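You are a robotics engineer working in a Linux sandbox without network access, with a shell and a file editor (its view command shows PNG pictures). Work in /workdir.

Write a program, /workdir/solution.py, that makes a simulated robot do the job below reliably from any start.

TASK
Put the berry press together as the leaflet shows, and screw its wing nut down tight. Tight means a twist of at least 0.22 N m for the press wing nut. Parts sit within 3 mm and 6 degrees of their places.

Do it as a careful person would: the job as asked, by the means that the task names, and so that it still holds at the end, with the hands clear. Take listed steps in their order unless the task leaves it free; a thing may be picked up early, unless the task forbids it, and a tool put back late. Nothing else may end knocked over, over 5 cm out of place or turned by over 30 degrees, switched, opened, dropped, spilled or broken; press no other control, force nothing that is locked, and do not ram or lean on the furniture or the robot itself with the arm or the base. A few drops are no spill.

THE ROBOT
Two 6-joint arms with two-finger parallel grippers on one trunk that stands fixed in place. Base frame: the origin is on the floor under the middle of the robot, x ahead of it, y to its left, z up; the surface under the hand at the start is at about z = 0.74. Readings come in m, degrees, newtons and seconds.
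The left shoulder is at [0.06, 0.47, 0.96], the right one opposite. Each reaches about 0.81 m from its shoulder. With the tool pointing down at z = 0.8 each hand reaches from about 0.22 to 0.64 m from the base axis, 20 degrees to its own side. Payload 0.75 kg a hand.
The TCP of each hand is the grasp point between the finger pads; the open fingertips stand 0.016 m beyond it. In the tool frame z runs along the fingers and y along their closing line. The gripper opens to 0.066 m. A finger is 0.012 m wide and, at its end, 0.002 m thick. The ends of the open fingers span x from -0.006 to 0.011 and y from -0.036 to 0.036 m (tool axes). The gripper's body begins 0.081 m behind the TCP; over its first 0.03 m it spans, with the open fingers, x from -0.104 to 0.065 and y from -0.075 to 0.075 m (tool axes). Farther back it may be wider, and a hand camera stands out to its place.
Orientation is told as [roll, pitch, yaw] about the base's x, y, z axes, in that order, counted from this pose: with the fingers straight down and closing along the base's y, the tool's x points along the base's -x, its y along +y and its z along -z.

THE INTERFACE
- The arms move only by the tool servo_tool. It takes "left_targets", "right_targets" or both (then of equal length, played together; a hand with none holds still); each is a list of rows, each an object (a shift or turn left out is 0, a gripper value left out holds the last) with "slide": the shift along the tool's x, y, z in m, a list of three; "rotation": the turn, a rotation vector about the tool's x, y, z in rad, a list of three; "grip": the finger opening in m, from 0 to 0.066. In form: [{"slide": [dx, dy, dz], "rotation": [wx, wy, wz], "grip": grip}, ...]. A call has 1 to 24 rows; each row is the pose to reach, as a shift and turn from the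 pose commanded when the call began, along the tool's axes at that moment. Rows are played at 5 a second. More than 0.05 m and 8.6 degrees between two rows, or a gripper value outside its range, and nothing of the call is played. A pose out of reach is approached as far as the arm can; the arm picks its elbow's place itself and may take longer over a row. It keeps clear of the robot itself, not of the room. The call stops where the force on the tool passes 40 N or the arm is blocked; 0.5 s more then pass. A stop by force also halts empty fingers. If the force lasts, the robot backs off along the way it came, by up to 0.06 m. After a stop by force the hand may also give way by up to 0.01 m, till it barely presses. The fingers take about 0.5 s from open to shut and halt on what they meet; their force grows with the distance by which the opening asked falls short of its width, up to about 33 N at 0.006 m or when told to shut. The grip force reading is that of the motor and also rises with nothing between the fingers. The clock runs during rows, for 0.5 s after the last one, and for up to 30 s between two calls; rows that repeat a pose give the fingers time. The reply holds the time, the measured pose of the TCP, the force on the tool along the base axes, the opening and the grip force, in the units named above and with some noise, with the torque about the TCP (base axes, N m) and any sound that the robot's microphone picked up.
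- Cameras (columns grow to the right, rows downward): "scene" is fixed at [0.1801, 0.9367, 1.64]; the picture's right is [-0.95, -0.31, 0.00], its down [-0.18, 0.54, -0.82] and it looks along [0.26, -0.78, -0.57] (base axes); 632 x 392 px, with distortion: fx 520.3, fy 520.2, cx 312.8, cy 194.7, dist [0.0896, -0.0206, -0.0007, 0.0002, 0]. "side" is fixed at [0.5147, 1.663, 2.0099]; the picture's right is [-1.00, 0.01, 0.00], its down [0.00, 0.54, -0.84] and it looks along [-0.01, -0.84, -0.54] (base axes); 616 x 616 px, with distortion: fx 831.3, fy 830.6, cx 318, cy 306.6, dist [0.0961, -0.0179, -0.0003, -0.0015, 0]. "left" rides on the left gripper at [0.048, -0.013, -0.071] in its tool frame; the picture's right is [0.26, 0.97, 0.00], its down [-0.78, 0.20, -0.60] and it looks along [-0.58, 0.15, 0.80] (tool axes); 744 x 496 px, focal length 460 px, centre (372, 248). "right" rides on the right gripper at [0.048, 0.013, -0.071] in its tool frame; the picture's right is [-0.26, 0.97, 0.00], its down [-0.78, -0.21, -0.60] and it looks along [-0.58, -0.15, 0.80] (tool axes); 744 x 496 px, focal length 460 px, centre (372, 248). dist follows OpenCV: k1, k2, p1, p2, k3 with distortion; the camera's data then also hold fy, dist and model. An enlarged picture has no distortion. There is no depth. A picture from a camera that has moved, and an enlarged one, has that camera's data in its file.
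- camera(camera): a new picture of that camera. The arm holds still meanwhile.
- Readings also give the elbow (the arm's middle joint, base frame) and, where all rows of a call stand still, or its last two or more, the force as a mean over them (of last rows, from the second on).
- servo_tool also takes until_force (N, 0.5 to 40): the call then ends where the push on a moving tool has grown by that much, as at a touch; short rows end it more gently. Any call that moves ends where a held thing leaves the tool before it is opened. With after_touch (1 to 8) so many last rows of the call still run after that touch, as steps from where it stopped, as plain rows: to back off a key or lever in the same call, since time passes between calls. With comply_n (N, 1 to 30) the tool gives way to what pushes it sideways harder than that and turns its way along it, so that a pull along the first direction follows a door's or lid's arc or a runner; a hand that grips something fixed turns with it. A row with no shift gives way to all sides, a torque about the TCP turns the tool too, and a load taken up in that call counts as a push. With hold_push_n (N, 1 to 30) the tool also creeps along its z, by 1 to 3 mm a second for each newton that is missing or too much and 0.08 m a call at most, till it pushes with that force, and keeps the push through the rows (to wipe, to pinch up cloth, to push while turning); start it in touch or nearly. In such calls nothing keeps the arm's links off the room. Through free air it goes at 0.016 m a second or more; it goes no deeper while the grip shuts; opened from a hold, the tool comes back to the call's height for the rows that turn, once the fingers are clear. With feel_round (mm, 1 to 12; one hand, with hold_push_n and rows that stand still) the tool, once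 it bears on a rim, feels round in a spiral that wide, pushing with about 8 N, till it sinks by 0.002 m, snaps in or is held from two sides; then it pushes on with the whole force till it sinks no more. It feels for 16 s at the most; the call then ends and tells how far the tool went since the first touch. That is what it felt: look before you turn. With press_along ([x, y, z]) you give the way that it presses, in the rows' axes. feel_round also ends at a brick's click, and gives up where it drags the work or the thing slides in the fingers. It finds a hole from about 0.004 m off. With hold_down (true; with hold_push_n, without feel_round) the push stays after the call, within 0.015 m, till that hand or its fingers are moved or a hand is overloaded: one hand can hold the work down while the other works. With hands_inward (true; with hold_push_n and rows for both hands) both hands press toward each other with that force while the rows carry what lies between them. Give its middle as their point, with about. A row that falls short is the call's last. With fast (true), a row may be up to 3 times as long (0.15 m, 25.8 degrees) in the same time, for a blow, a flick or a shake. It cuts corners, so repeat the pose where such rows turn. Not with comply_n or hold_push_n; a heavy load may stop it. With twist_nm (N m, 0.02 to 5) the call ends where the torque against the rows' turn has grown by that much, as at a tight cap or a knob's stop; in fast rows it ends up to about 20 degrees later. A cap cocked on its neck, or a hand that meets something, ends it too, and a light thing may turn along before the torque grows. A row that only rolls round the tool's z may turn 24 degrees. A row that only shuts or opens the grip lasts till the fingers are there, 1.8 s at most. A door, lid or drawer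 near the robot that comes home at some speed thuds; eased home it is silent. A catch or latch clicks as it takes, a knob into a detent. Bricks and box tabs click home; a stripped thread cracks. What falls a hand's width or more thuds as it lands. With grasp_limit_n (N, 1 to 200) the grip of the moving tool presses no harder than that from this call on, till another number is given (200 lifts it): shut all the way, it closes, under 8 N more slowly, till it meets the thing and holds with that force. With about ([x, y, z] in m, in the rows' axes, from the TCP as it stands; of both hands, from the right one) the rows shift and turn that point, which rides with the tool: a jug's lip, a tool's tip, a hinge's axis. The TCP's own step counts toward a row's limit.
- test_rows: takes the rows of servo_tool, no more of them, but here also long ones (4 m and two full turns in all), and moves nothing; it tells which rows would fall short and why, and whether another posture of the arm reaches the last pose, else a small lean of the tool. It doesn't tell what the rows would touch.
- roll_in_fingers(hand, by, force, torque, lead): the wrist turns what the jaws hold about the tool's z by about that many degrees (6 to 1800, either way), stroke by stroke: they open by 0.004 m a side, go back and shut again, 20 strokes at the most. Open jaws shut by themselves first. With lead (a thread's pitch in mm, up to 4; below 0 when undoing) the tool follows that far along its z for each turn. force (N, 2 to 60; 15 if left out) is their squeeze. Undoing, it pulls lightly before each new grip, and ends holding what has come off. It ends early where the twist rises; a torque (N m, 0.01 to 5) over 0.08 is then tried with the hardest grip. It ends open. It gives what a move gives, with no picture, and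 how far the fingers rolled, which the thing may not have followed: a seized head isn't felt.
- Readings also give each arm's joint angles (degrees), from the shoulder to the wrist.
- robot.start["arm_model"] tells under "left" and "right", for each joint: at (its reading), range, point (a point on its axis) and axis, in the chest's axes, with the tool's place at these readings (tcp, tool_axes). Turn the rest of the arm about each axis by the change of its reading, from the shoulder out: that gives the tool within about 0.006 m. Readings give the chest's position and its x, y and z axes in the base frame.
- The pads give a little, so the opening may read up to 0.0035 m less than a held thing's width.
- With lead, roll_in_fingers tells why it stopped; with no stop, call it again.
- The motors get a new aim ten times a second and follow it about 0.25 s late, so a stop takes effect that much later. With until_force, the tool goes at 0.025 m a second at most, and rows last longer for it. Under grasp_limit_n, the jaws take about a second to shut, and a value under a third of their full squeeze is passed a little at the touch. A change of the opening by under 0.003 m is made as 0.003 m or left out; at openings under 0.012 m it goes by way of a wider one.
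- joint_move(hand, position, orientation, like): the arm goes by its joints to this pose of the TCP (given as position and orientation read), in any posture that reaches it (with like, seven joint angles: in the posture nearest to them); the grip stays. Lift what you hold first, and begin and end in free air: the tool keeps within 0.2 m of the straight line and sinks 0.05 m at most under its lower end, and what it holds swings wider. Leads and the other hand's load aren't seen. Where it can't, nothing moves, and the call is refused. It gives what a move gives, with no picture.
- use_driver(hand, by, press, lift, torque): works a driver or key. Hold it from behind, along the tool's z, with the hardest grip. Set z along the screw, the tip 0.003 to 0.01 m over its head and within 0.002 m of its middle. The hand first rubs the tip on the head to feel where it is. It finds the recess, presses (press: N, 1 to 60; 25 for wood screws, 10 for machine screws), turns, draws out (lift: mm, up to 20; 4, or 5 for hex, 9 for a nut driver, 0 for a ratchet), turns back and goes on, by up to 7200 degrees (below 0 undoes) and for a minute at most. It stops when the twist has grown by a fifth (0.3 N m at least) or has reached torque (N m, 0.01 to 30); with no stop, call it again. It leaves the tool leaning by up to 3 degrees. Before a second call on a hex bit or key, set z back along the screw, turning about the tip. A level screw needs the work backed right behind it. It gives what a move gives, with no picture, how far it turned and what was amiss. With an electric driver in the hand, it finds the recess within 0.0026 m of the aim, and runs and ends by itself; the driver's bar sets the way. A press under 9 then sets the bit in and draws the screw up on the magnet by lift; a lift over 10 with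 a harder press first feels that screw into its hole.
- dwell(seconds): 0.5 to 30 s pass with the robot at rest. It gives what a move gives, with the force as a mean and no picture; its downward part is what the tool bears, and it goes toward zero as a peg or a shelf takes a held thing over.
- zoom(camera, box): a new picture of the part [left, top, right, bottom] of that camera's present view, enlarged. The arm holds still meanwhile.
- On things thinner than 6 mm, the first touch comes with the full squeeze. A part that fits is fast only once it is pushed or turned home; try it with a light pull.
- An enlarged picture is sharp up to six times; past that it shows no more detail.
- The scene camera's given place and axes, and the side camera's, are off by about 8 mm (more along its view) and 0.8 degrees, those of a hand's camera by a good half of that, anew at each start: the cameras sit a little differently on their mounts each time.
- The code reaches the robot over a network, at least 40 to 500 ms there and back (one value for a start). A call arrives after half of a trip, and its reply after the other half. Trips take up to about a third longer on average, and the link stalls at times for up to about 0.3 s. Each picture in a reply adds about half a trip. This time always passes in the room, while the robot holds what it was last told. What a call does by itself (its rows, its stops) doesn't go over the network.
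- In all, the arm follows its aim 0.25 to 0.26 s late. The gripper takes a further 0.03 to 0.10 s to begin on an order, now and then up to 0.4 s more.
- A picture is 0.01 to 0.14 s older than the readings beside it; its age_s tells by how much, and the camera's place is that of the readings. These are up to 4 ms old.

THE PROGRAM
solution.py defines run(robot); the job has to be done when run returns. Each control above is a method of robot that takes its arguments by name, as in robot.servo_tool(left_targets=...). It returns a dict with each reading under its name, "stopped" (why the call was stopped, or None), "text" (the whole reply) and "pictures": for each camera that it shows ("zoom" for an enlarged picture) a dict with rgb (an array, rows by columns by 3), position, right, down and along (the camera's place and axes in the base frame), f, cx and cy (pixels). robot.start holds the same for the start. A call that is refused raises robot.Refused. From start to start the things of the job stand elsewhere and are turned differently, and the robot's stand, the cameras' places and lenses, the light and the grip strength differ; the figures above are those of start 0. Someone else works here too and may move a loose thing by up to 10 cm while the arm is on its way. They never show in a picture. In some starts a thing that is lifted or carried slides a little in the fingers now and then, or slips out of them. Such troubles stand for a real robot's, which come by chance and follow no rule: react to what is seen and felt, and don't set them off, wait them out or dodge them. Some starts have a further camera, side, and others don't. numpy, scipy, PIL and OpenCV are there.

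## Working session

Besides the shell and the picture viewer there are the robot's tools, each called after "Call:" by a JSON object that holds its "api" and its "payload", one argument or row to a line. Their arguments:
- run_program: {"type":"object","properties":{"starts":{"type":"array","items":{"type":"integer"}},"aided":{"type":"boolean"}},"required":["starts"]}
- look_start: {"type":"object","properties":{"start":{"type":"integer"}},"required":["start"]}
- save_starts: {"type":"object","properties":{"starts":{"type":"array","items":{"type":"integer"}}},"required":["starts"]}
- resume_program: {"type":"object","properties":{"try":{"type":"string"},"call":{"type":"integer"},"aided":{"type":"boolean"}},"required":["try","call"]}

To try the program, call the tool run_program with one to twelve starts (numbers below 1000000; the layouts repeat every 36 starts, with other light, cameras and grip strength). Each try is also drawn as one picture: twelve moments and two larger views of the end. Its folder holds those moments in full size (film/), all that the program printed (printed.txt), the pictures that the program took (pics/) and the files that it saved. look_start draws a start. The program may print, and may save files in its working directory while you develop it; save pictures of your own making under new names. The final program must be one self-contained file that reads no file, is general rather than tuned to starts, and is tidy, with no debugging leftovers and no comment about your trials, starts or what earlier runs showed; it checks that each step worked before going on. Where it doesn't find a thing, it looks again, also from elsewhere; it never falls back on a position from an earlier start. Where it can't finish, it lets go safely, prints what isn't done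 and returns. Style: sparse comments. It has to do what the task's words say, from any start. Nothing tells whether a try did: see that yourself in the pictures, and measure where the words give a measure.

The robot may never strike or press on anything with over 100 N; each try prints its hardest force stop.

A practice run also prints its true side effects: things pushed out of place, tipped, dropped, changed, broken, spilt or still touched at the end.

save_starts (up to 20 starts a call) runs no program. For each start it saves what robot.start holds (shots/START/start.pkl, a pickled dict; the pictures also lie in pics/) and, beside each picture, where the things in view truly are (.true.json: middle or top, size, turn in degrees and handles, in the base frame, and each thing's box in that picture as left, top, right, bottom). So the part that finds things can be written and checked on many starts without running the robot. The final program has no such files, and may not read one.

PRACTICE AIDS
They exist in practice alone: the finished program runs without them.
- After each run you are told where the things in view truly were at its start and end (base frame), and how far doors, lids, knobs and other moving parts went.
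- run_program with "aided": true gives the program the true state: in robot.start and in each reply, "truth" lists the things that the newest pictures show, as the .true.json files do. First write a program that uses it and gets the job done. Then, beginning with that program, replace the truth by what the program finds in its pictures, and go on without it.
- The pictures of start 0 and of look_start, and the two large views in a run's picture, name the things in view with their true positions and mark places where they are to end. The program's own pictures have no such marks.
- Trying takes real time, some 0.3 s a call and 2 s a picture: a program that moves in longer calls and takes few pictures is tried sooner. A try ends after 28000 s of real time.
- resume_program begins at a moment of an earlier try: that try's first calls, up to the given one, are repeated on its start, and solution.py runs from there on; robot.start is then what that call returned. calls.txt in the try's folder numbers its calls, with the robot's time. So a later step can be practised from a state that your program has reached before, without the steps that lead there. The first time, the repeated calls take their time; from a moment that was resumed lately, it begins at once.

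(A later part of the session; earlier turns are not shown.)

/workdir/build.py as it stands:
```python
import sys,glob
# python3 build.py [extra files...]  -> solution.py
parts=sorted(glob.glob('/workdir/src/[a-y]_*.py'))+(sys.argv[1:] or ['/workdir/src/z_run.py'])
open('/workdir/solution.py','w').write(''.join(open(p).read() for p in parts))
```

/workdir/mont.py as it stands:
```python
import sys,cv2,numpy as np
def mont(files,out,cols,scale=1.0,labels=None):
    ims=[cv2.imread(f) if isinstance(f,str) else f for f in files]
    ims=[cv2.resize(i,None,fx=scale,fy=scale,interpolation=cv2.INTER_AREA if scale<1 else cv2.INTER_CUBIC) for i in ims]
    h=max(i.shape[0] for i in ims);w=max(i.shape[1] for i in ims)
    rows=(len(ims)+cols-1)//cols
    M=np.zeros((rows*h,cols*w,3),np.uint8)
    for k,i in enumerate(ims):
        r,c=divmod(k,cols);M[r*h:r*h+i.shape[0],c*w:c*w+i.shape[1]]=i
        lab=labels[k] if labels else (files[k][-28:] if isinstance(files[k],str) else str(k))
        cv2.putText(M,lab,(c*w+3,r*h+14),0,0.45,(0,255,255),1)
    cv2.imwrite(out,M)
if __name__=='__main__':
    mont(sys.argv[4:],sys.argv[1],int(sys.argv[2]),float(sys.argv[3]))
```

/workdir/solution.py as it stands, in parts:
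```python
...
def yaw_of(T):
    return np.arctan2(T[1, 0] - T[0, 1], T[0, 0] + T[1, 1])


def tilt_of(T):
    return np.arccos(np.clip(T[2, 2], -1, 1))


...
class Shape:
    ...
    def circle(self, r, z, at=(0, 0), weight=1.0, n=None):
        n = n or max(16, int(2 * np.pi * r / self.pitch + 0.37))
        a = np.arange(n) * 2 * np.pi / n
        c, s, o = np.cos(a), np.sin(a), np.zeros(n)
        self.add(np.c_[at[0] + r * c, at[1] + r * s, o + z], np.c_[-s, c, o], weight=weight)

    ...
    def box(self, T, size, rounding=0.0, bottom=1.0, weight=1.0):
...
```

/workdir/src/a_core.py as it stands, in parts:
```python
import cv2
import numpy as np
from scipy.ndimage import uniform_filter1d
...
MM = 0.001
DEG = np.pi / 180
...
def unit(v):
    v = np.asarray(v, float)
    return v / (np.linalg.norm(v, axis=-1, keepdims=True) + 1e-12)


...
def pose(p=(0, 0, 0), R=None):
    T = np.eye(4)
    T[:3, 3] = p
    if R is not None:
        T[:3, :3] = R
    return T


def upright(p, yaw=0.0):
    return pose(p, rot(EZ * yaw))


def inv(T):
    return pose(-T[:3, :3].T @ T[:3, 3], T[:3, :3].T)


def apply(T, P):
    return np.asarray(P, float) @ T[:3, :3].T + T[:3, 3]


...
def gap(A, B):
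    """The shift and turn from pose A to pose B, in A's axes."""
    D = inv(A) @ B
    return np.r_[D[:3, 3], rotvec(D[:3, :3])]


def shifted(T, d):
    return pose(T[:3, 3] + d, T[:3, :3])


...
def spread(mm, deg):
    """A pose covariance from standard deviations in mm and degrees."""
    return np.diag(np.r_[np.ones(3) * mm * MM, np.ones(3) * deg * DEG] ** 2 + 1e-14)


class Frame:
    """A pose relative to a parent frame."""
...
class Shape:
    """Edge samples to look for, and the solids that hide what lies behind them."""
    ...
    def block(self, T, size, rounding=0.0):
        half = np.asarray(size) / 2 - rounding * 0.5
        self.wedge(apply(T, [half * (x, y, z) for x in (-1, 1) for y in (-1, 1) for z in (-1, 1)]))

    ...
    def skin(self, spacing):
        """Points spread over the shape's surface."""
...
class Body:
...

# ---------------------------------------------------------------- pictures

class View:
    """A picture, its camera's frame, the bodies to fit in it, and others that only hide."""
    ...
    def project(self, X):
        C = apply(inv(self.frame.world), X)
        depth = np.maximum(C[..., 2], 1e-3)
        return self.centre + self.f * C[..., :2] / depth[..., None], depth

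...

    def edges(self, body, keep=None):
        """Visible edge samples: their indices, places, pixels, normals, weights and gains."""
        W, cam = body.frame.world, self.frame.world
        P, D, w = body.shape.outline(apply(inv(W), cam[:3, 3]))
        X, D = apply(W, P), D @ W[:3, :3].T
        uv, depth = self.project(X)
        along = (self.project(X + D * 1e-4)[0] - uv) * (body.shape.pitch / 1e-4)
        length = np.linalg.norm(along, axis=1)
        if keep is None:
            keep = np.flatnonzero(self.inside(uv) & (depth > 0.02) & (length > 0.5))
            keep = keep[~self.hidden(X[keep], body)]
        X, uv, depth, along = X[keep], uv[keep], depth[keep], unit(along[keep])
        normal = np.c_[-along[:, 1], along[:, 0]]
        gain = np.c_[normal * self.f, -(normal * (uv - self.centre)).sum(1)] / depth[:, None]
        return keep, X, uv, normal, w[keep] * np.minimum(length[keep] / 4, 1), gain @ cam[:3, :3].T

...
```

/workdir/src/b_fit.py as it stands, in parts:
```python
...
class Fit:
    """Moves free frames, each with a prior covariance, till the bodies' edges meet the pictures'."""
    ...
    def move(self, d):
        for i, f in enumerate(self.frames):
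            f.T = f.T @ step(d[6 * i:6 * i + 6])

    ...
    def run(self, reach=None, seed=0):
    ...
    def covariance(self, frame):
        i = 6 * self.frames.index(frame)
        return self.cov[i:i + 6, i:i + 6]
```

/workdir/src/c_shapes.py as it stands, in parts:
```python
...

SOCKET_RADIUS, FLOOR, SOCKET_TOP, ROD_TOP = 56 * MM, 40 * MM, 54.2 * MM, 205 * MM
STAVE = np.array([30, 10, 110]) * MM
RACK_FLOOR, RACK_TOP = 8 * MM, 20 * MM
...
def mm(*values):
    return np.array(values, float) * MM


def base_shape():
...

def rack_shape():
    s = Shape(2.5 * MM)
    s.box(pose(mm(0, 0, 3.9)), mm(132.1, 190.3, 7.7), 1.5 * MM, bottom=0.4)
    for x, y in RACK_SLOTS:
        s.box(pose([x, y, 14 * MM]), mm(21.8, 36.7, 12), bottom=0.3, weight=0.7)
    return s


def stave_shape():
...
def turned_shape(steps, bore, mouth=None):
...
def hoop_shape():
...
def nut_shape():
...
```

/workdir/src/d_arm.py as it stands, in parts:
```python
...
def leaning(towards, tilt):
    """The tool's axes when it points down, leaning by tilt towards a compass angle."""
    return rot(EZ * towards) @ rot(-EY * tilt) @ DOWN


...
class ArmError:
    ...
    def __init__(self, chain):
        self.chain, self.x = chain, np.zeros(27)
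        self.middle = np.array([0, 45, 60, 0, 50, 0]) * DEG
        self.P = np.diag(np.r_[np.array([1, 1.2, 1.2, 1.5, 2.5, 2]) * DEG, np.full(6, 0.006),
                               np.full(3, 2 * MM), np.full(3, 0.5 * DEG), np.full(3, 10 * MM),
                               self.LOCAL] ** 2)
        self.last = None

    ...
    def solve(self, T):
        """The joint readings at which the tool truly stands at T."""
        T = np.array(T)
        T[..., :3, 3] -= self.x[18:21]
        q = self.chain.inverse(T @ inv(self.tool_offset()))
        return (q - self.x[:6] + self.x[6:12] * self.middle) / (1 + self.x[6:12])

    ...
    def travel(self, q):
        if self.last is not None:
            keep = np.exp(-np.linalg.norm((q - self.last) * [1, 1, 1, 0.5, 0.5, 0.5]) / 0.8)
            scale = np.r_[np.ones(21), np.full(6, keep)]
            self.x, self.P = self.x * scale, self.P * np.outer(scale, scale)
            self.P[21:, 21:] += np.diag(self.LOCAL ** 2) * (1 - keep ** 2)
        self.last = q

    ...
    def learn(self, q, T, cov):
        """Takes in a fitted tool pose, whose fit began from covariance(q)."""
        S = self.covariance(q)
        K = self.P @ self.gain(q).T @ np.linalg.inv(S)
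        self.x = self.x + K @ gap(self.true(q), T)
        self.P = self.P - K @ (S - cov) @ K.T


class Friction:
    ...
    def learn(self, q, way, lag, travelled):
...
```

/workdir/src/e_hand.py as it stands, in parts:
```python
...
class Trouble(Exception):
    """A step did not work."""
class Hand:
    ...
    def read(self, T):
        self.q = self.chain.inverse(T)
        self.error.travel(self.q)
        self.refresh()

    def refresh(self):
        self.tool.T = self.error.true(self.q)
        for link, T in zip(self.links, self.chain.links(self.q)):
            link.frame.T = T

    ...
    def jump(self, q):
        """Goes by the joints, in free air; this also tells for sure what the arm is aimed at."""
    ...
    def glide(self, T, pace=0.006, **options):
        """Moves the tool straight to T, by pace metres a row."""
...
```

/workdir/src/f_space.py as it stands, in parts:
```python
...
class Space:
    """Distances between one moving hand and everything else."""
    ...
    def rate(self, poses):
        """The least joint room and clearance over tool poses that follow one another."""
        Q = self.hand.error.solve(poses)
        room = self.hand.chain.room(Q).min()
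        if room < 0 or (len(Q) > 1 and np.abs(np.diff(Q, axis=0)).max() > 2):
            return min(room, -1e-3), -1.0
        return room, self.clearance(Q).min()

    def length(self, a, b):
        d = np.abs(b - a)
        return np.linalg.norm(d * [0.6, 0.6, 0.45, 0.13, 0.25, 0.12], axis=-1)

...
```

View /workdir/tmp/m1.png

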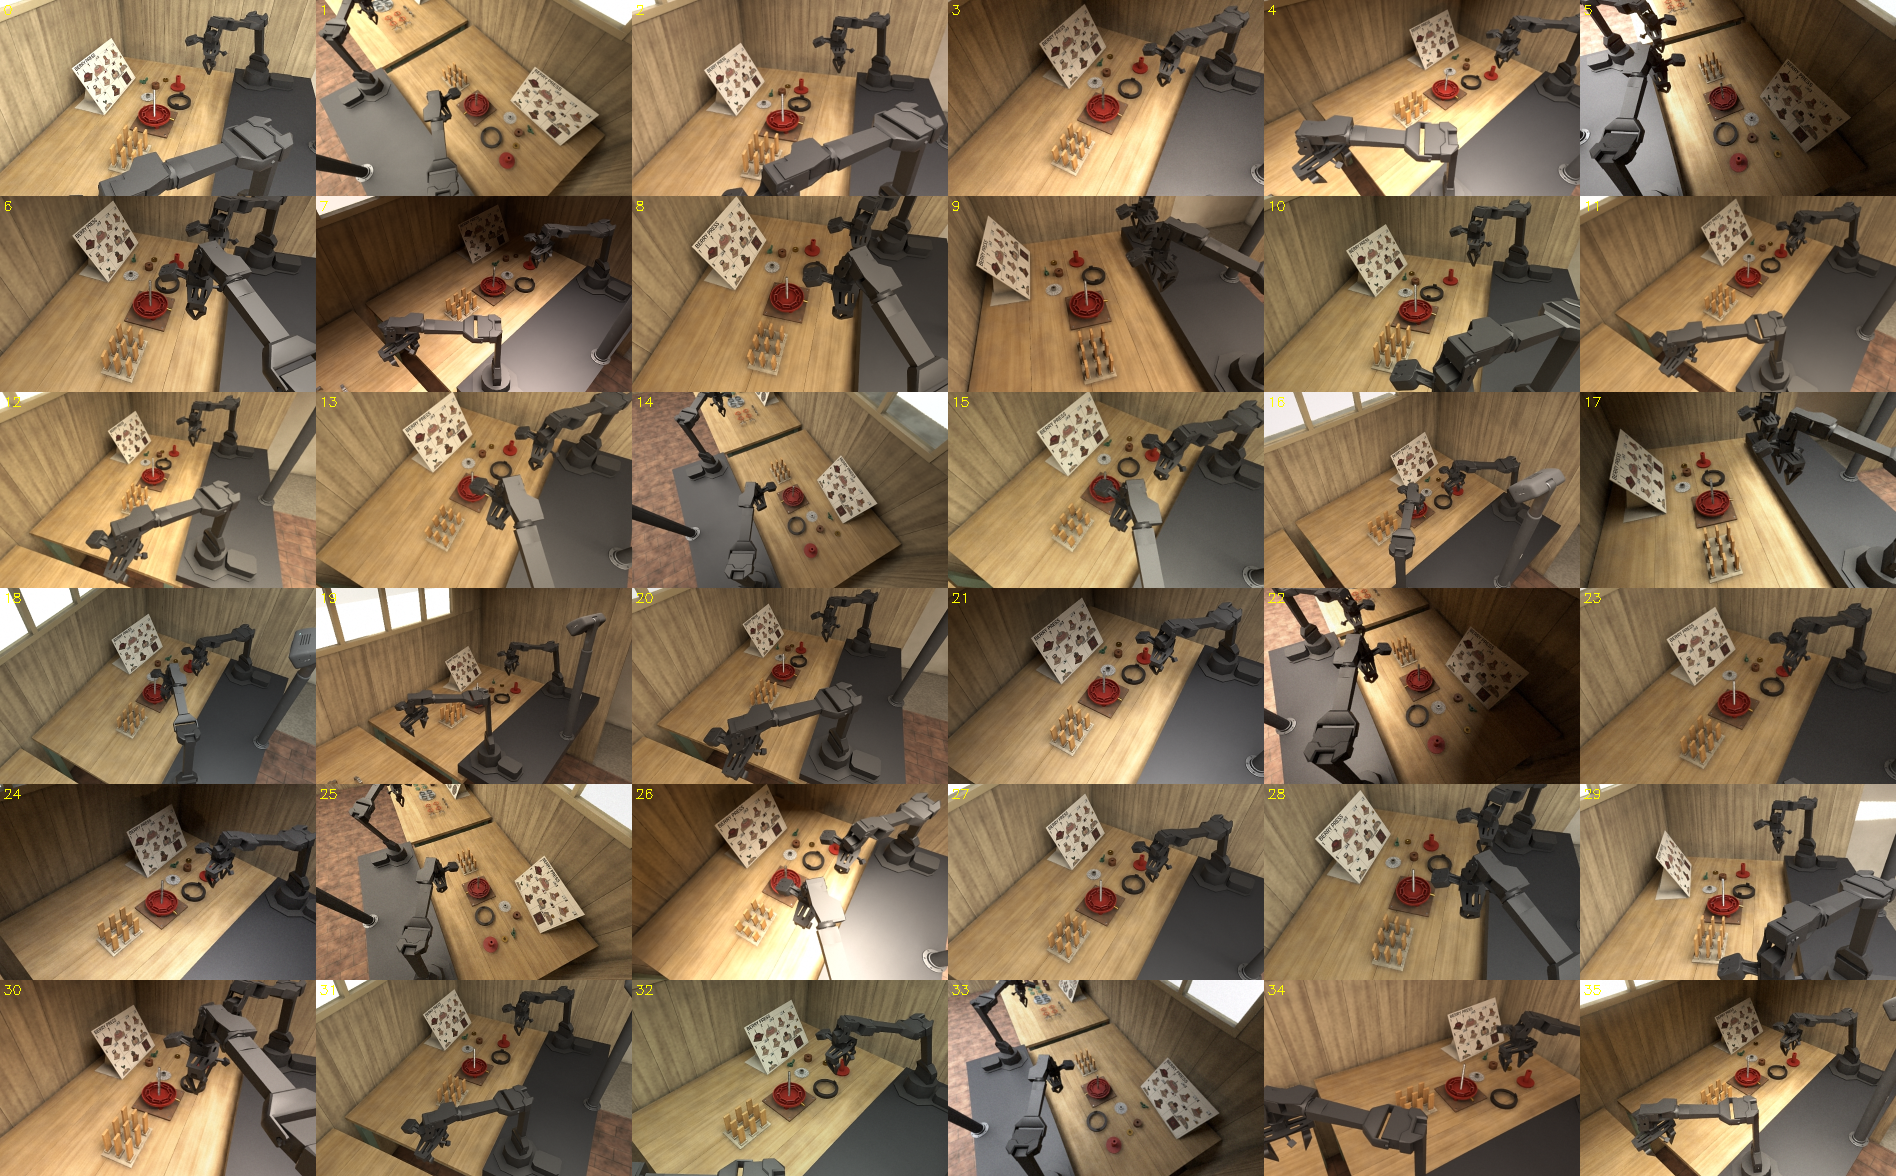

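```bash
cd /workdir; cat >> src/b_fit.py <<'E'


class Finder:
    """Looks for a shape anywhere on a plane in one view, by the direction of its edges."""

    WAYS = 8

    def __init__(self, view, slack):
        self.view = view
        level = 8 * (cv2.blur(view.image, (11, 11)) + 40)
        gx, gy = (cv2.Sobel(view.image, -1, i, 1 - i) / level for i in (1, 0))
        strength = []
        for a in np.arange(self.WAYS) * np.pi / self.WAYS:
            slope = gx * np.float32(np.cos(a)) + gy * np.float32(np.sin(a))
            grey = slope.mean(2)
            strength.append(np.sqrt(grey ** 2 + 1.5 * ((slope - grey[..., None]) ** 2).sum(2)))
        floor = max(0.012, 1.6 * np.percentile(strength[0], 30))
        size = 2 * int(slack + 0.5) + 1
        disc = cv2.getStructuringElement(cv2.MORPH_ELLIPSE, (size, size))
        maps = []
        for s, across in zip(strength, np.roll(strength, self.WAYS // 2, 0)):
            clear = np.clip((s - floor) / (s + 1.5 * floor), 0, 1) * (s * s / (s * s + across ** 2 + 1e-9)) ** 3
            near = cv2.GaussianBlur(cv2.dilate(clear.astype(np.float32), disc), (0, 0), 0.5 * slack)
            maps.append(np.pad(near - 0.7 * cv2.blur(near, (7 * size, 7 * size)), 1))
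        self.maps = np.array(maps)

    def scores(self, shape, T, shifts, samples=120):
        view = self.view
        bare = copy.copy(view)
        bare.bodies, bare.screens = [Body(shape, Frame(T))], []
        _, X, _, normal, w, _ = bare.edges(bare.bodies[0], whole=True)
        if len(X) < 10:
            return np.zeros(len(shifts))
        pick = np.random.default_rng(0).permutation(len(X))[:samples]
        way = np.rint(np.arctan2(normal[pick, 1], normal[pick, 0]) * self.WAYS / np.pi).astype(int) % self.WAYS
        back = inv(view.frame.world)
        C = apply(back, X[pick]).astype(np.float32) + (shifts @ back[:3, :3].T).astype(np.float32)[:, None]
        scale = view.f / np.maximum(C[..., 2], 1e-3)
        u, v = (np.clip(C[..., i] * scale + view.centre[i] + 1.5, 0, view.size[i] + 1).astype(int) for i in (0, 1))
        return self.maps[way, v, u] @ w[pick] / w[pick].sum()

    def best(self, shape, rests, middle, radius, spacing, count=4):
        """The likeliest poses: each of rests, shifted on the plane to within radius of middle."""
        tile = np.arange(-10, 10) * spacing
        shifts = np.stack(np.meshgrid(tile, tile, [0.0]), -1).reshape(-1, 3)
        n, found = int(radius / (20 * spacing) + 0.5), []
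        for i, j in np.ndindex(2 * n + 1, 2 * n + 1):
            d = np.array([i - n, j - n, 0]) * 20 * spacing
            uv, depth = self.view.project(middle + d)
            inside = np.linalg.norm(d + shifts, axis=1) < radius
            if depth > 0.05 and inside.any() and self.view.inside(uv, -10 * spacing * self.view.f / depth):
                for rest in rests:
                    T = shifted(rest, middle + d)
                    scores = self.scores(shape, T, shifts[inside])
                    found.append((scores.max(), shifted(T, shifts[inside][scores.argmax()])))
        chosen = []
        for score, T in sorted(found, key=lambda item: -item[0]):
            if all((np.abs(gap(T, other)) > [4 * spacing] * 3 + [0.3] * 3).any() for _, other in chosen):
                chosen.append((score, T))
            if len(chosen) == count:
                break
        return chosen
E
python3 - <<'E'
s=open('/workdir/src/a_core.py').read()
s=s.replace("import cv2\n","import copy\n\nimport cv2\n",1)
s=s.replace("def edges(self, body, keep=None):","def edges(self, body, keep=None, whole=False):")
s=s.replace("keep = np.flatnonzero(self.inside(uv) & (depth > 0.02) & (length > 0.5))","keep = np.flatnonzero((whole | self.inside(uv)) & (depth > 0.02) & (length > 0.5 * (not whole)))")
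open('/workdir/src/a_core.py','w').write(s)
E
cat > tmp/t.py <<'E'
exec(open('dev.py').read())
SH={'drain grid':turned_shape([(43.6,4),(14,20)],6.6),'basket hoop':hoop_shape(),'pressing plate':turned_shape([(46.8,11.5),(14.8,85)],6.6),
'pressing block':turned_shape([(25,31)],6.6,8.6),'thrust collar':turned_shape([(19,11)],6.6,8.6),'press wing nut':nut_shape()}
for s in (0,17,25):
    log,truth=pickle.load(open(f'runs/006_start{s}/log.pkl','rb'))
    for i,(tag,cam,pic,rd) in enumerate(log):
        if tag not in ('parts','basket hoop','pressing block'): continue
        v=View(pic); t0=time.time()
        d=v.project(np.array([.55,-.35,.74]))[1]
        F=Finder(v,max(1,1.6*MM*v.f/d))
        for n,S in SH.items():
            tr=[t for t in truth if t['name']==n][0]
            c=np.array(tr['centre'])
            if not v.inside(v.project(c)[0],20): continue
            rests=[upright((0,0,0),a*DEG) for a in (range(0,180,10) if 'nut' in n else range(0,180,30) if 'hoop' in n else [0])]
            t0=time.time()
            got=F.best(S,rests,np.array([.55,-.35,.74]),.3,2.5*MM)
            print(s,i,cam,n,round(time.time()-t0,2),[(round(float(sc),2),int(1000*np.linalg.norm(T[:2,3]-c[:2]))) for sc,T in got])
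E
python3 tmp/t.py
```

```text
0 2 scene drain grid 0.16 [(0.44, 30), (0.29, 36), (0.26, 38), (0.25, 169)]
0 2 scene basket hoop 1.08 [(0.55, 29), (0.45, 29), (0.41, 29), (0.41, 29)]
0 2 scene pressing plate 0.16 [(0.53, 31), (0.27, 16), (0.22, 242), (0.19, 274)]
0 2 scene pressing block 0.13 [(0.62, 29), (0.31, 103), (0.28, 156), (0.26, 106)]
0 2 scene thrust collar 0.13 [(0.55, 30), (0.35, 177), (0.31, 125), (0.31, 55)]
0 3 scene drain grid 0.12 [(0.45, 30), (0.25, 36), (0.22, 172), (0.19, 244)]
0 3 scene pressing block 0.1 [(0.6, 29), (0.29, 103), (0.22, 109), (0.21, 27)]
0 3 scene thrust collar 0.09 [(0.51, 30), (0.31, 178), (0.26, 55), (0.25, 211)]
0 3 scene press wing nut 1.79 [(0.56, 31), (0.45, 31), (0.35, 31), (0.31, 31)]
0 6 side drain grid 0.17 [(0.45, 3), (0.26, 302), (0.26, 59), (0.26, 185)]
0 6 side basket hoop 1.17 [(0.56, 4), (0.42, 6), (0.4, 6), (0.4, 6)]
0 6 side pressing plate 0.17 [(0.62, 4), (0.23, 188), (0.21, 311), (0.21, 18)]
0 6 side pressing block 0.15 [(0.65, 3), (0.31, 138), (0.31, 247), (0.3, 174)]
0 6 side thrust collar 0.14 [(0.55, 5), (0.36, 120), (0.36, 208), (0.32, 218)]
0 7 side drain grid 0.13 [(0.5, 3), (0.24, 58), (0.21, 28), (0.21, 131)]
0 7 side pressing block 0.12 [(0.64, 3), (0.29, 245), (0.28, 174), (0.27, 141)]
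0 7 side thrust collar 0.11 [(0.53, 5), (0.32, 208), (0.28, 218), (0.26, 243)]
0 7 side press wing nut 2.21 [(0.54, 2), (0.38, 2), (0.34, 2), (0.31, 164)]
0 10 right drain grid 0.11 [(0.45, 9), (0.24, 27), (0.23, 37), (0.19, 137)]
0 10 right basket hoop 0.93 [(0.29, 7), (0.27, 7), (0.26, 7), (0.26, 7)]
0 10 right pressing plate 0.14 [(0.19, 87), (0.17, 41), (0.17, 19), (0.16, 75)]
0 10 right pressing block 0.11 [(0.48, 18), (0.27, 121), (0.2, 116), (0.18, 219)]
0 10 right thrust collar 0.1 [(0.33, 215), (0.28, 187), (0.27, 205), (0.26, 80)]
0 12 right pressing block 0.07 [(0.48, 2), (0.23, 102), (0.21, 161), (0.19, 98)]
0 12 right thrust collar 0.07 [(0.37, 13), (0.24, 140), (0.21, 165), (0.21, 124)]
0 12 right press wing nut 1.33 [(0.53, 6), (0.44, 6), (0.35, 8), (0.35, 6)]
17 2 scene drain grid 0.12 [(0.24, 247), (0.21, 172), (0.21, 140), (0.2, 88)]
17 2 scene basket hoop 0.9 [(0.49, 19), (0.42, 20), (0.4, 20), (0.37, 19)]
17 2 scene pressing plate 0.14 [(0.44, 19), (0.2, 159), (0.2, 193), (0.18, 166)]
17 2 scene pressing block 0.11 [(0.49, 21), (0.25, 130), (0.25, 103), (0.2, 146)]
17 2 scene thrust collar 0.11 [(0.35, 21), (0.25, 45), (0.24, 190), (0.21, 226)]
17 3 scene drain grid 0.09 [(0.39, 21), (0.21, 140), (0.21, 230), (0.19, 192)]
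17 3 scene pressing block 0.08 [(0.55, 21), (0.24, 128), (0.21, 101), (0.18, 114)]
17 3 scene thrust collar 0.08 [(0.48, 21), (0.27, 180), (0.22, 42), (0.22, 190)]
17 3 scene press wing nut 1.55 [(0.47, 22), (0.33, 22), (0.32, 22), (0.27, 90)]
17 6 side basket hoop 1.23 [(0.55, 6), (0.45, 4), (0.43, 4), (0.42, 4)]
17 6 side pressing plate 0.18 [(0.59, 6), (0.19, 100), (0.18, 164), (0.18, 213)]
17 6 side pressing block 0.15 [(0.64, 4), (0.28, 60), (0.25, 116), (0.24, 291)]
17 6 side thrust collar 0.14 [(0.58, 6), (0.36, 117), (0.28, 176), (0.28, 119)]
17 6 side press wing nut 2.95 [(0.57, 7), (0.36, 3), (0.34, 5), (0.32, 238)]
17 7 side drain grid 0.12 [(0.5, 7), (0.28, 142), (0.23, 188), (0.22, 55)]
17 7 side basket hoop 0.89 [(0.29, 6), (0.23, 4), (0.21, 6), (0.2, 4)]
17 7 side pressing block 0.11 [(0.63, 4), (0.29, 116), (0.26, 151), (0.25, 203)]
17 7 side thrust collar 0.11 [(0.55, 6), (0.29, 222), (0.29, 181), (0.26, 180)]
17 7 side press wing nut 2.26 [(0.56, 7), (0.33, 7), (0.32, 100), (0.31, 100)]
17 9 right drain grid 0.13 [(0.47, 18), (0.25, 28), (0.21, 34), (0.2, 139)]
17 9 right basket hoop 0.99 [(0.46, 7), (0.4, 7), (0.34, 7), (0.34, 7)]
17 9 right pressing plate 0.14 [(0.19, 241), (0.18, 163), (0.17, 45), (0.17, 238)]
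17 9 right pressing block 0.12 [(0.59, 8), (0.27, 104), (0.22, 44), (0.22, 141)]
17 9 right thrust collar 0.11 [(0.36, 4), (0.35, 199), (0.28, 189), (0.27, 164)]
17 11 right pressing block 0.08 [(0.55, 8), (0.27, 90), (0.21, 113), (0.2, 103)]
17 11 right thrust collar 0.07 [(0.29, 148), (0.25, 204), (0.22, 193), (0.21, 2)]
17 11 right press wing nut 1.49 [(0.54, 12), (0.46, 11), (0.39, 12), (0.37, 12)]
25 2 scene basket hoop 0.59 [(0.34, 31), (0.34, 31), (0.32, 31), (0.3, 31)]
25 2 scene pressing block 0.07 [(0.2, 163), (0.16, 243), (0.16, 225), (0.15, 157)]
25 2 scene press wing nut 1.38 [(0.28, 34), (0.25, 266), (0.25, 239), (0.22, 34)]
25 3 scene drain grid 0.07 [(0.29, 37), (0.19, 33), (0.19, 61), (0.16, 17)]
25 3 scene pressing block 0.06 [(0.47, 37), (0.22, 78), (0.18, 71), (0.17, 105)]
25 6 side basket hoop 1.18 [(0.44, 9), (0.44, 7), (0.42, 9), (0.42, 9)]
25 6 side pressing plate 0.19 [(0.52, 9), (0.23, 312), (0.2, 282), (0.19, 189)]
25 6 side pressing block 0.15 [(0.47, 8), (0.28, 122), (0.26, 180), (0.25, 272)]
25 6 side thrust collar 0.14 [(0.48, 10), (0.31, 113), (0.29, 221), (0.29, 65)]
25 6 side press wing nut 2.91 [(0.51, 11), (0.34, 13), (0.33, 9), (0.3, 308)]
25 7 side drain grid 0.13 [(0.5, 8), (0.2, 28), (0.19, 110), (0.19, 270)]
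25 7 side pressing block 0.11 [(0.55, 9), (0.26, 122), (0.22, 161), (0.21, 38)]
25 7 side press wing nut 2.07 [(0.49, 11), (0.31, 11), (0.29, 199), (0.29, 11)]
25 10 right drain grid 0.12 [(0.42, 6), (0.21, 31), (0.21, 37), (0.18, 275)]
25 10 right basket hoop 0.94 [(0.23, 3), (0.22, 3), (0.21, 3), (0.2, 6)]
25 10 right thrust collar 0.11 [(0.28, 239), (0.27, 201), (0.24, 213), (0.22, 254)]
25 10 right press wing nut 2.23 [(0.29, 167), (0.29, 196), (0.28, 196), (0.27, 218)]
25 12 right pressing block 0.06 [(0.45, 2), (0.24, 164), (0.23, 126), (0.2, 173)]
```

```bash
cd /workdir; cat > src/g_cell.py <<'E'


# ---------------------------------------------------------------- the work cell and what is seen in it

class Thing(Body):
    """A part, with the covariance of its pose; its frame's origin is the middle of its foot."""

    def __init__(self, name, shape, symmetry=0.0):
        super().__init__(shape, Frame(np.eye(4)))
        self.name, self.symmetry, self.cov = name, symmetry, None
        self.middle = (shape.low + shape.high) / 2
        self.skin = shape.skin(0.009)

    @property
    def centre(self):
        return apply(self.frame.world, self.middle)

    def put(self, T, cov, parent=None):
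        self.frame.parent, self.cov = parent, cov
        self.frame.T = np.array(T) if parent is None else inv(parent.world) @ T


class Eye:
    """A camera that stands in the room."""

    def __init__(self, robot, name):
        self.robot, self.name = robot, name
        picture = robot.start['pictures'][name]
        self.whole, self.bulge = View(picture), picture.get('dist', [0])[0]
        self.frame, self.cov = self.whole.frame, spread([7, 7, 12], 0.7)

    def picture(self, centre, radius):
        """An enlarged view of a ball, or None if that is out of sight."""
        whole = self.whole
        uv, depth = whole.project(centre)
        if not whole.inside(uv, 0):
            return None
        off = uv - whole.centre
        uv = whole.centre + off * (1 + self.bulge * (off @ off) / whole.f ** 2)
        half = whole.size * np.clip(radius * whole.f / depth / whole.size.min(), 1 / 12, 0.5)
        uv = np.clip(uv, half, whole.size - half)
        reply = self.robot.zoom(camera=self.name, box=np.r_[uv - half, uv + half].tolist())
        return View(reply['pictures']['zoom'], self.frame)


class Cell:
    def __init__(self, robot):
        self.hands = []
        self.left, self.right = Hand(robot, 'left', self.hands), Hand(robot, 'right', self.hands)
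        self.eyes = [Eye(robot, name) for name in ('scene', 'side') if name in robot.start['pictures']]
        self.table = TABLE
        self.base, self.rack = Thing('base', base_shape(), 2 * np.pi), Thing('rack', rack_shape(), np.pi)
        self.things = [self.base, self.rack]
        self.trunk = Body(Shape(), Frame(np.eye(4)))
        self.trunk.shape.block(pose([-0.1, 0, 0.5]), [0.62, 1.4, 0.87])

    def other(self, hand):
        return self.right if hand is self.left else self.left

    def known(self):
        return [thing for thing in self.things if thing.cov is not None]

    def space(self, hand, ignore=(), width=None, load=None):
        obstacles = [t for t in self.known() if t is not hand.held and t not in ignore]
        if load is None and hand.held:
            load = apply(hand.held.frame.T, hand.held.skin)
        return Space(hand, obstacles + self.other(hand).bodies + [self.trunk], self.table, width, load)

    def go(self, hand, T):
        self.space(hand).travel(T)

    def rest_pose(self, hand):
        side = np.sign(hand.chain.shoulder[1])
        return pose(hand.chain.shoulder + [0.27, -side * 0.06, 0.13], leaning(-side * 0.2, 10 * DEG))

    def zooms(self, centre, radius):
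        return [view for view in (eye.picture(centre, radius) for eye in self.eyes) if view]

    def stage(self, views, subjects, fingers=()):
        """Tells each view what to fit and what only hides; gives the frames that may move."""
        marks = [t for t in (self.base, self.rack) if t.cov is not None and t not in subjects]
        scenery = self.known() + [body for hand in self.hands for body in hand.bodies]
        free = {thing.frame: thing.cov for thing in subjects}
        for view in views:
            owner = next((hand for hand in self.hands if view.frame is hand.camera), None)
            view.bodies = marks + list(subjects) + [f for h in fingers if h is not owner for f in h.fingers]
            view.screens = [b for b in scenery if b not in view.bodies and not (owner and b is owner.bodies[-1])]
        for hand in self.hands:
            if hand in fingers or hand.held in subjects or any(v.frame is hand.camera for v in views):
                free[hand.tool] = hand.error.covariance(hand.q)
        for eye in self.eyes:
            if any(view.frame is eye.frame for view in views):
                free[eye.frame] = eye.cov + spread(0.1, 0.005)
        return free

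    def see(self, views, subjects=(), fingers=(), least=0.45, reach=None, keep=True):
        """Fits the views and takes over the result, unless too few of the expected edges were there."""
        free = self.stage(views, subjects, fingers)
        before = {frame: frame.T.copy() for frame in free}
        for seed in range(3):
            fit = Fit(views, free).run(reach, seed)
            shares = [fit.share(body) for body in subjects] or [fit.share()]
            good = all(share > least and amount > 12 for share, amount in shares)
            if good and keep:
                break
            fit.result = {frame: frame.T for frame in free}
            for frame, T in before.items():
                frame.T = T.copy()
            if not keep:
                return fit
        else:
            return None
        places = [thing.frame.world for thing in subjects]
        for hand in self.hands:
            if hand.tool in free:
                hand.error.learn(hand.q, hand.tool.T, fit.covariance(hand.tool))
                hand.refresh()
        for eye in self.eyes:
            if eye.frame in free:
                eye.cov = fit.covariance(eye.frame)
        for thing, T in zip(subjects, places):
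            thing.put(T, fit.covariance(thing.frame), thing.frame.parent)
        return fit

    def viewpoints(self, hand, point, distances=(0.22, 0.28), slopes=(35, 50), bearings=None):
        """Reachable, free tool poses whose camera sees a point above its fingertips; the handiest first."""
        space, found = self.space(hand), []
        towards = np.arctan2(*(point - hand.chain.shoulder)[1::-1])
        sight = unit(mm(0, 0, 45) - hand.camera.T[:3, 3])
        rise = np.arctan2(-sight[0], sight[2])
        for bearing in towards + np.radians(range(-75, 76, 15)) if bearings is None else bearings:
            for distance in distances:
                for slope in np.radians(slopes):
                    R = leaning(bearing, np.pi / 2 - slope - rise)
                    T = pose(point - R @ (hand.camera.T[:3, 3] + distance * sight), R)
                    room, clear = space.rate(T[None])
                    if room > 3 * DEG and clear > 0.025:
                        found.append((space.length(hand.q, hand.error.solve(T)), T))
        return [T for _, T in sorted(found, key=lambda item: item[0])]

    def calibrate(self, hand):
        """Finds where the camera truly sits on the hand, from the fingers in its picture."""
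        for attempt in range(6):
            view = hand.picture()
            view.bodies = hand.fingers
            hand.camera.T = hand.given_mount.copy()
            if Fit([view], {hand.camera: spread([3, 3, 6], 0.35)}).run(80, attempt).share()[0] > 0.8:
                return
            self.go(hand, shifted(self.rest_pose(hand), [0.03 * attempt, 0, -0.02 * attempt]))
        raise Trouble('the %s camera does not show its fingers' % hand.name)

    def search(self, thing, view, middle, radius, cov, rests=None, spacing=2.5 * MM):
        """Looks for a thing on the table in one view, and takes over the best place that fits."""
        depth = view.project(middle)[1]
        finder = Finder(view, np.clip(0.65 * spacing * view.f / depth, 1, 12))
        if rests is None:
            rests = [upright((0, 0, 0), a) for a in np.arange(0, thing.symmetry + 1e-3, 15 * DEG)]
        was, best = (thing.frame.world, thing.cov), (0.5, None)
        for score, T in finder.best(thing.shape, rests, np.r_[middle[:2], self.table], radius, spacing):
            thing.put(T, cov)
            fit = self.see([view], [thing], reach=4 * spacing * view.f / depth, keep=False)
            share, amount = fit.share(thing)
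            whole = view.edges(thing, whole=True)[4].sum()
            share *= min(1, 1.5 * amount / (whole + 1e-9))
            if score > 0.15 and share > best[0]:
                best = share, fit.result[thing.frame]
        if best[1] is not None:
            thing.put(best[1], cov)
            if self.see([view], [thing], reach=4 * spacing * view.f / depth):
                return True
        thing.put(*was)
        return False
E
python3 - <<'E'
s=open('/workdir/src/c_shapes.py').read()
s=s.replace("SOCKET_RADIUS, FLOOR,","TABLE = 0.74\nSOCKET_RADIUS, FLOOR,",1)
open('/workdir/src/c_shapes.py','w').write(s)
E
cat > tmp/t.py <<'E'
exec(open('dev.py').read())
class R:
    def __init__(s,st): s.start=st
for s in range(0,36):
    st=pickle.load(open(f'shots/{s}/start.pkl','rb'))
    c=Cell(R(st)); t0=time.time()
    v=c.eyes[0].whole
    rests=[upright((0,0,0),a) for a in np.arange(0,2*np.pi,10*DEG)]
    F=Finder(v,1.5)
    got=F.best(c.base.shape,rests[:1],np.array([.55,0,.74]),.5,5*MM)
    got2=F.best(c.rack.shape,rests[:1],np.array([.55,0,.74]),.5,5*MM)
    print(s,round(time.time()-t0,1),[(round(float(sc),2),np.round(T[:2,3]*1000).astype(int).tolist()) for sc,T in got[:2]],[(round(float(sc),2),np.round(T[:2,3]*1000).astype(int).tolist()) for sc,T in got2[:2]])
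E
python3 tmp/t.py
```

```text
0 1.7 [(0.48, [525, -75]), (0.33, [430, -225])] [(0.28, [485, -65]), (0.25, [855, -220])]
1 1.8 [(0.48, [545, -40]), (0.29, [480, -280])] [(0.28, [605, 225]), (0.26, [505, -20])]
2 1.6 [(0.49, [525, -40]), (0.3, [460, -190])] [(0.25, [485, -40]), (0.23, [530, -145])]
3 1.6 [(0.47, [535, -55]), (0.28, [455, -235])] [(0.31, [555, 215]), (0.27, [495, -50])]
4 1.7 [(0.48, [535, -65]), (0.29, [455, -240])] [(0.28, [555, 210]), (0.26, [495, -60])]
5 1.7 [(0.48, [520, -50]), (0.27, [445, -270])] [(0.34, [535, 215]), (0.29, [545, 300])]
6 1.6 [(0.48, [535, -60]), (0.27, [510, -220])] [(0.34, [555, 215]), (0.29, [495, -50])]
7 1.7 [(0.48, [555, -90]), (0.33, [410, -240])] [(0.29, [565, 190]), (0.27, [645, 125])]
8 1.7 [(0.49, [525, -55]), (0.23, [410, -245])] [(0.33, [545, 215]), (0.26, [230, -125])]
9 1.6 [(0.48, [535, -55]), (0.28, [470, -250])] [(0.33, [555, 215]), (0.24, [605, 215])]
10 1.6 [(0.48, [530, -75]), (0.36, [530, -50])] [(0.26, [555, 205]), (0.26, [490, -70])]
11 1.7 [(0.47, [530, -85]), (0.29, [460, -270])] [(0.3, [555, 190]), (0.27, [490, -85])]
12 1.7 [(0.44, [530, -35]), (0.42, [535, -55])] [(0.27, [495, -40]), (0.26, [595, 140])]
13 1.7 [(0.37, [530, -50]), (0.26, [890, -350])] [(0.3, [550, 220]), (0.24, [545, 145])]
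14 1.7 [(0.46, [530, -40]), (0.32, [440, -260])] [(0.36, [555, 230]), (0.3, [575, 300])]
15 1.7 [(0.36, [535, -45]), (0.28, [500, -240])] [(0.29, [550, 225]), (0.26, [835, -90])]
16 1.7 [(0.3, [525, -25]), (0.3, [435, -220])] [(0.28, [555, 240]), (0.25, [545, -415])]
17 1.6 [(0.45, [545, -55]), (0.25, [515, -235])] [(0.34, [570, 215]), (0.26, [620, 220])]
18 1.7 [(0.4, [575, -70]), (0.3, [575, -50])] [(0.31, [590, 205]), (0.3, [530, -55])]
19 1.7 [(0.34, [360, -155]), (0.27, [895, -360])] [(0.27, [635, 135]), (0.27, [530, 240])]
20 1.7 [(0.48, [550, -40]), (0.31, [480, -200])] [(0.29, [570, 170]), (0.29, [510, -40])]
21 1.7 [(0.47, [540, -50]), (0.28, [440, -255])] [(0.3, [560, 220]), (0.29, [500, -40])]
22 1.7 [(0.47, [540, -40]), (0.25, [425, -250])] [(0.36, [555, 230]), (0.28, [275, 225])]
23 1.8 [(0.47, [520, -20]), (0.26, [390, -235])] [(0.28, [540, 245]), (0.26, [485, -15])]
24 1.7 [(0.48, [520, -35]), (0.28, [530, -55])] [(0.31, [545, 235]), (0.26, [485, -40])]
25 1.7 [(0.47, [565, -45]), (0.33, [515, -265])] [(0.36, [580, 225]), (0.35, [625, 225])]
26 1.6 [(0.42, [535, -25]), (0.27, [470, -240])] [(0.3, [555, 245]), (0.28, [500, -10])]
27 1.6 [(0.49, [550, -40]), (0.31, [455, -225])] [(0.29, [570, 230]), (0.27, [515, -30])]
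28 1.5 [(0.46, [525, -40]), (0.22, [445, -225])] [(0.31, [550, 220]), (0.27, [235, -70])]
29 1.6 [(0.47, [535, -30]), (0.3, [450, -160])] [(0.27, [555, 230]), (0.24, [570, -85])]
30 1.5 [(0.48, [540, -65]), (0.25, [410, -205])] [(0.34, [555, 210]), (0.25, [500, -60])]
31 1.6 [(0.5, [515, -60]), (0.33, [390, -220])] [(0.28, [535, 150]), (0.28, [475, -55])]
32 1.6 [(0.51, [540, -55]), (0.28, [440, -220])] [(0.32, [560, 220]), (0.24, [505, -60])]
33 1.6 [(0.45, [530, -60]), (0.29, [415, -275])] [(0.33, [550, 205]), (0.32, [585, 270])]
34 1.6 [(0.49, [530, -30]), (0.25, [530, -55])] [(0.25, [840, -365]), (0.23, [830, -285])]
35 1.6 [(0.48, [540, -45]), (0.33, [415, -215])] [(0.28, [630, 165]), (0.26, [510, -50])]
```

```bash
cd /workdir; python3 - <<'E'
s=open('/workdir/src/c_shapes.py').read()
s=s.replace('''def rack_shape():''','''def rack_shape(full=False):''')
s=s.replace('''mm(21.8, 36.7, 12), bottom=0.3, weight=0.7)
''','''mm(21.8, 36.7, 12), bottom=0.3, weight=0.7)
        if full:
            s.box(pose([x, y, RACK_FLOOR + STAVE[2] / 2]), STAVE[[1, 0, 2]], bottom=0)
''')
open('/workdir/src/c_shapes.py','w').write(s)
s=open('/workdir/src/d_arm.py').read()
s=s.replace("np.full(3, 10 * MM),","np.full(3, 14 * MM),")
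open('/workdir/src/d_arm.py','w').write(s)
s=open('/workdir/src/g_cell.py').read()
s=s.replace("Thing('rack', rack_shape(), np.pi)","Thing('rack', rack_shape(True), np.pi)")
s=s.replace('''        self.things = [self.base, self.rack]
''','''        self.grid = Thing('drain grid', turned_shape([(43.6, 4), (14, 20)], 6.6))
        self.hoop = Thing('basket hoop', hoop_shape(), np.pi)
        self.plate = Thing('pressing plate', turned_shape([(46.8, 11.5), (14.8, 85)], 6.6))
        self.block = Thing('pressing block', turned_shape([(25, 31)], 6.6, 8.6))
        self.collar = Thing('thrust collar', turned_shape([(19, 11)], 6.6, 8.6))
        self.nut = Thing('wing nut', nut_shape(), np.pi)
        self.parts = [self.grid, self.hoop, self.plate, self.block, self.collar, self.nut]
        self.staves = []
        self.things = [self.base, self.rack] + self.parts
''')
s=s.replace("self.frame, self.cov = self.whole.frame, spread([7, 7, 12], 0.7)","self.frame, self.cov = self.whole.frame, spread([10, 10, 14], 0.8)")
s=s.replace("np.arange(0, thing.symmetry + 1e-3, 15 * DEG)","np.arange(0, thing.symmetry or 0.1, 15 * DEG)")
s+='''
    def prospects(self, places, radius):
        """Views of the places, one after another: from the room's cameras, then from the hands."""
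        for eye in self.eyes:
            for place in places:
                view = eye.picture(place, radius)
                if view:
                    yield view, place
        for pick in (0, -1):
            for place in places:
                hand = self.left if place[1] > 0 else self.right
                poses = self.viewpoints(hand, place, (0.28, 0.34), (50, 62))
                if poses:
                    self.go(hand, poses[pick])
                    yield hand.picture(), place

    def locate(self, things, places, radius=0.15, spacing=2.5 * MM):
        """Finds things that stand on the table near any of the places."""
        missing = list(things)
        for view, place in self.prospects(places, radius):
            for thing in list(missing):
                if self.search(thing, view, place, 1.6 * radius, ON_TABLE, spacing=spacing):
                    missing.remove(thing)
            if not missing:
                return
        raise Trouble('cannot find the ' + ', the '.join(thing.name for thing in missing))

    def survey(self):
        for hand in self.hands:
            hand.jump(hand.q)
            self.go(hand, self.rest_pose(hand))
            self.calibrate(hand)
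        area = [np.array([x, y, self.table]) for y in (0, -0.25, 0.25, -0.45, 0.45) for x in (0.5, 0.68)]
        self.locate([self.base], area, 0.2, 5 * MM)
        self.table = self.base.frame.T[2, 3]
        for eye in self.eyes:
            eye.cov = spread([10, 10, 14], 0.8)
            for radius in (0.25, 0.14):
                view = eye.picture(self.base.centre, radius)
                if view:
                    self.see([view])
        for hand in self.hands:
            self.train(hand)
        self.locate([self.rack], area[4:] + area[:4], 0.2, 5 * MM)
        self.locate(self.parts, area[2:4] + area[6:8] + area[:2] + area[4:6] + area[8:])

    def train(self, hand):
        """Learns the arm's errors from a few different views of the press's base."""
        point, seen = apply(self.base.frame.T, [0, 0, FLOOR]), []
        for _ in range(8):
            poses = self.viewpoints(hand, point, (0.26, 0.32), (38, 55))
            if seen:
                Q = hand.error.solve(np.array(poses))
                poses = [poses[np.argmax(np.linalg.norm(Q[:, None] - seen, axis=2).min(1))]]
            self.go(hand, poses[0])
            seen.append(hand.q)
            if self.see([hand.picture()], least=0.6) and len(seen) >= 3:
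                return self.go(hand, self.rest_pose(hand))
        raise Trouble('the %s hand cannot make out the base' % hand.name)
'''
s=s.replace('''class Thing(Body):''','''ON_TABLE = spread([5, 5, 0.3], [0.1, 0.1, 8])


class Thing(Body):''')
open('/workdir/src/g_cell.py','w').write(s)
E
mkdir -p exp; cat > exp/trace.py <<'E'


# ---- dev tracer
import pickle, time as _time, sys as _sys
np.set_printoptions(precision=2, suppress=True, linewidth=200)
class Trace:
    n = 0; calls = 0; truth = {}; t = 0; save = True; verbose = True; cell = None
_out = open('trace.txt', 'w')
def note(*a):
    print('[%d %.0fs]' % (Trace.calls, Trace.t), *a, file=_out, flush=True)
def fmt(d): return '(%s | %s)' % (' '.join('%.1f' % (x / MM) for x in d[:3]), ' '.join('%.1f' % (x / DEG) for x in d[3:]))
def overlay(view):
    im = view.rgb[..., ::-1].copy()
    cols = [(0, 255, 0), (255, 255, 0), (255, 0, 255), (0, 255, 255), (255, 128, 0)]
    for k, b in enumerate(view.bodies):
        for u in view.edges(b)[2]: cv2.circle(im, (int(u[0] * 16), int(u[1] * 16)), 9, cols[k % 5], -1, cv2.LINE_AA, 4)
    return im
class Spy:
    def __init__(s, robot): s.r = robot; s.start = robot.start; s.Refused = robot.Refused; s.take(robot.start)
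    def take(s, r):
        Trace.t = r.get('time_s', Trace.t)
        if r.get('truth'):
            Trace.last = r['truth']
            for t in r['truth']: Trace.truth[t['name']] = t
    def __getattr__(s, name):
        f = getattr(s.r, name)
        def g(**k):
            Trace.calls += 1
            r = f(**k); s.take(r)
            if r.get('stopped'): note('STOPPED', name, r['stopped'])
            txt = r.get('text', '')
            for line in txt.split('\n'):
                if any(w in line.lower() for w in ('sound', 'heard', 'thud', 'click', 'crack', 'slid', 'left the')): note('TEXT', line)
            return r
        return g
def owner(cell, frame):
    for h in cell.hands:
        if frame is h.camera or frame is h.tool: return h.name
    for e in cell.eyes:
        if frame is e.frame: return e.name
    for t in cell.things:
        if frame is t.frame: return t.name
    return '?'
_see = Cell.see
def see(self, views, subjects=(), *a, **k):
    frames = [h.tool for h in self.hands] + [e.frame for e in self.eyes] + [t.frame for t in subjects]
    before = [f.T.copy() for f in frames]; t0 = _time.time()
    fit = _see(self, views, subjects, *a, **k)
    if k.get('keep', True):
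        Trace.n += 1
        moved = ['%s%s' % (owner(self, f), fmt(gap(b, f.T))) for f, b in zip(frames, before) if np.abs(f.T - b).max() > 1e-9]
        sh = 'FAILED' if fit is None else ' '.join('%s/%s:%.2f(%d)' % (owner(self, v.frame)[:2], owner(self, b.frame)[-5:], s, n) for (v, b), (s, n) in fit.support.items())
        note('see#%d' % Trace.n, _sys._getframe(1).f_code.co_name, sh, '>', ' '.join(moved), '%.1fs' % (_time.time() - t0))
        if Trace.save:
            for v in views: cv2.imwrite('v%03d_%s.jpg' % (Trace.n, owner(self, v.frame)), overlay(v), [1, 88])
    elif Trace.verbose:
        note('   try', subjects[0].name, '%.2f(%d)' % fit.share(subjects[0]), np.round(fit.result[subjects[0].frame][:3, 3] * 1000))
    return fit
Cell.see = see
def in_base(cell, thing):
    D = inv(cell.base.frame.T) @ thing.frame.world
    return 'xyz %s yaw %.1f tilt %.1f' % (np.round(D[:3, 3] * 1000, 1), yaw_of(D) / DEG, tilt_of(D) / DEG)
E
cat > exp/e1.py <<'E'

def run(robot):
    robot = Spy(robot)
    cell = Cell(robot)
    t0 = _time.time()
    cell.survey()
    note('survey real', _time.time() - t0)
    note('base', cell.base.frame.T[:3, 3] * 1000, yaw_of(cell.base.frame.T) / DEG, 'rack', in_base(cell, cell.rack))
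    for t in cell.parts:
        tr = [v for k, v in Trace.truth.items() if t.name in k][0]
        note(t.name, in_base(cell, t), 'true', (np.array(tr['centre'][:2]) - [.53, -.05]) * 1000, tr['yaw'])
    for h in cell.hands:
        note(h.name, 'mount', fmt(gap(h.given_mount, h.camera.T)), 'x', h.error.x[:6] / DEG, h.error.x[18:21] / MM)
        P = cell.viewpoints(h, apply(cell.base.frame.T, [0, 0, FLOOR]))
        for T in (P[0], P[len(P) // 2], P[-1]):
            cell.go(h, T); note('go miss', fmt(gap(h.tool.T, T)))
            for k in range(3):
                h.glide(T); note('  glide miss', fmt(gap(h.tool.T, T)))
            cell.see([h.picture()])
            for d in ([0, 0, -.01], [.003, 0, 0], [0, -.002, 0], [0, 0, .001], [0, 0, -.001], [-.02, 0, 0.01]):
                T = shifted(T, d); h.glide(T); note('  step', d, fmt(gap(h.tool.T, T)))
            cell.see([h.picture()])
        note('friction', h.friction.x.T / DEG)
        cell.go(h, cell.rest_pose(h))
E
python3 build.py exp/trace.py exp/e1.py; python3 -c "import ast;ast.parse(open('solution.py').read())"
```

```text
(no output)
```

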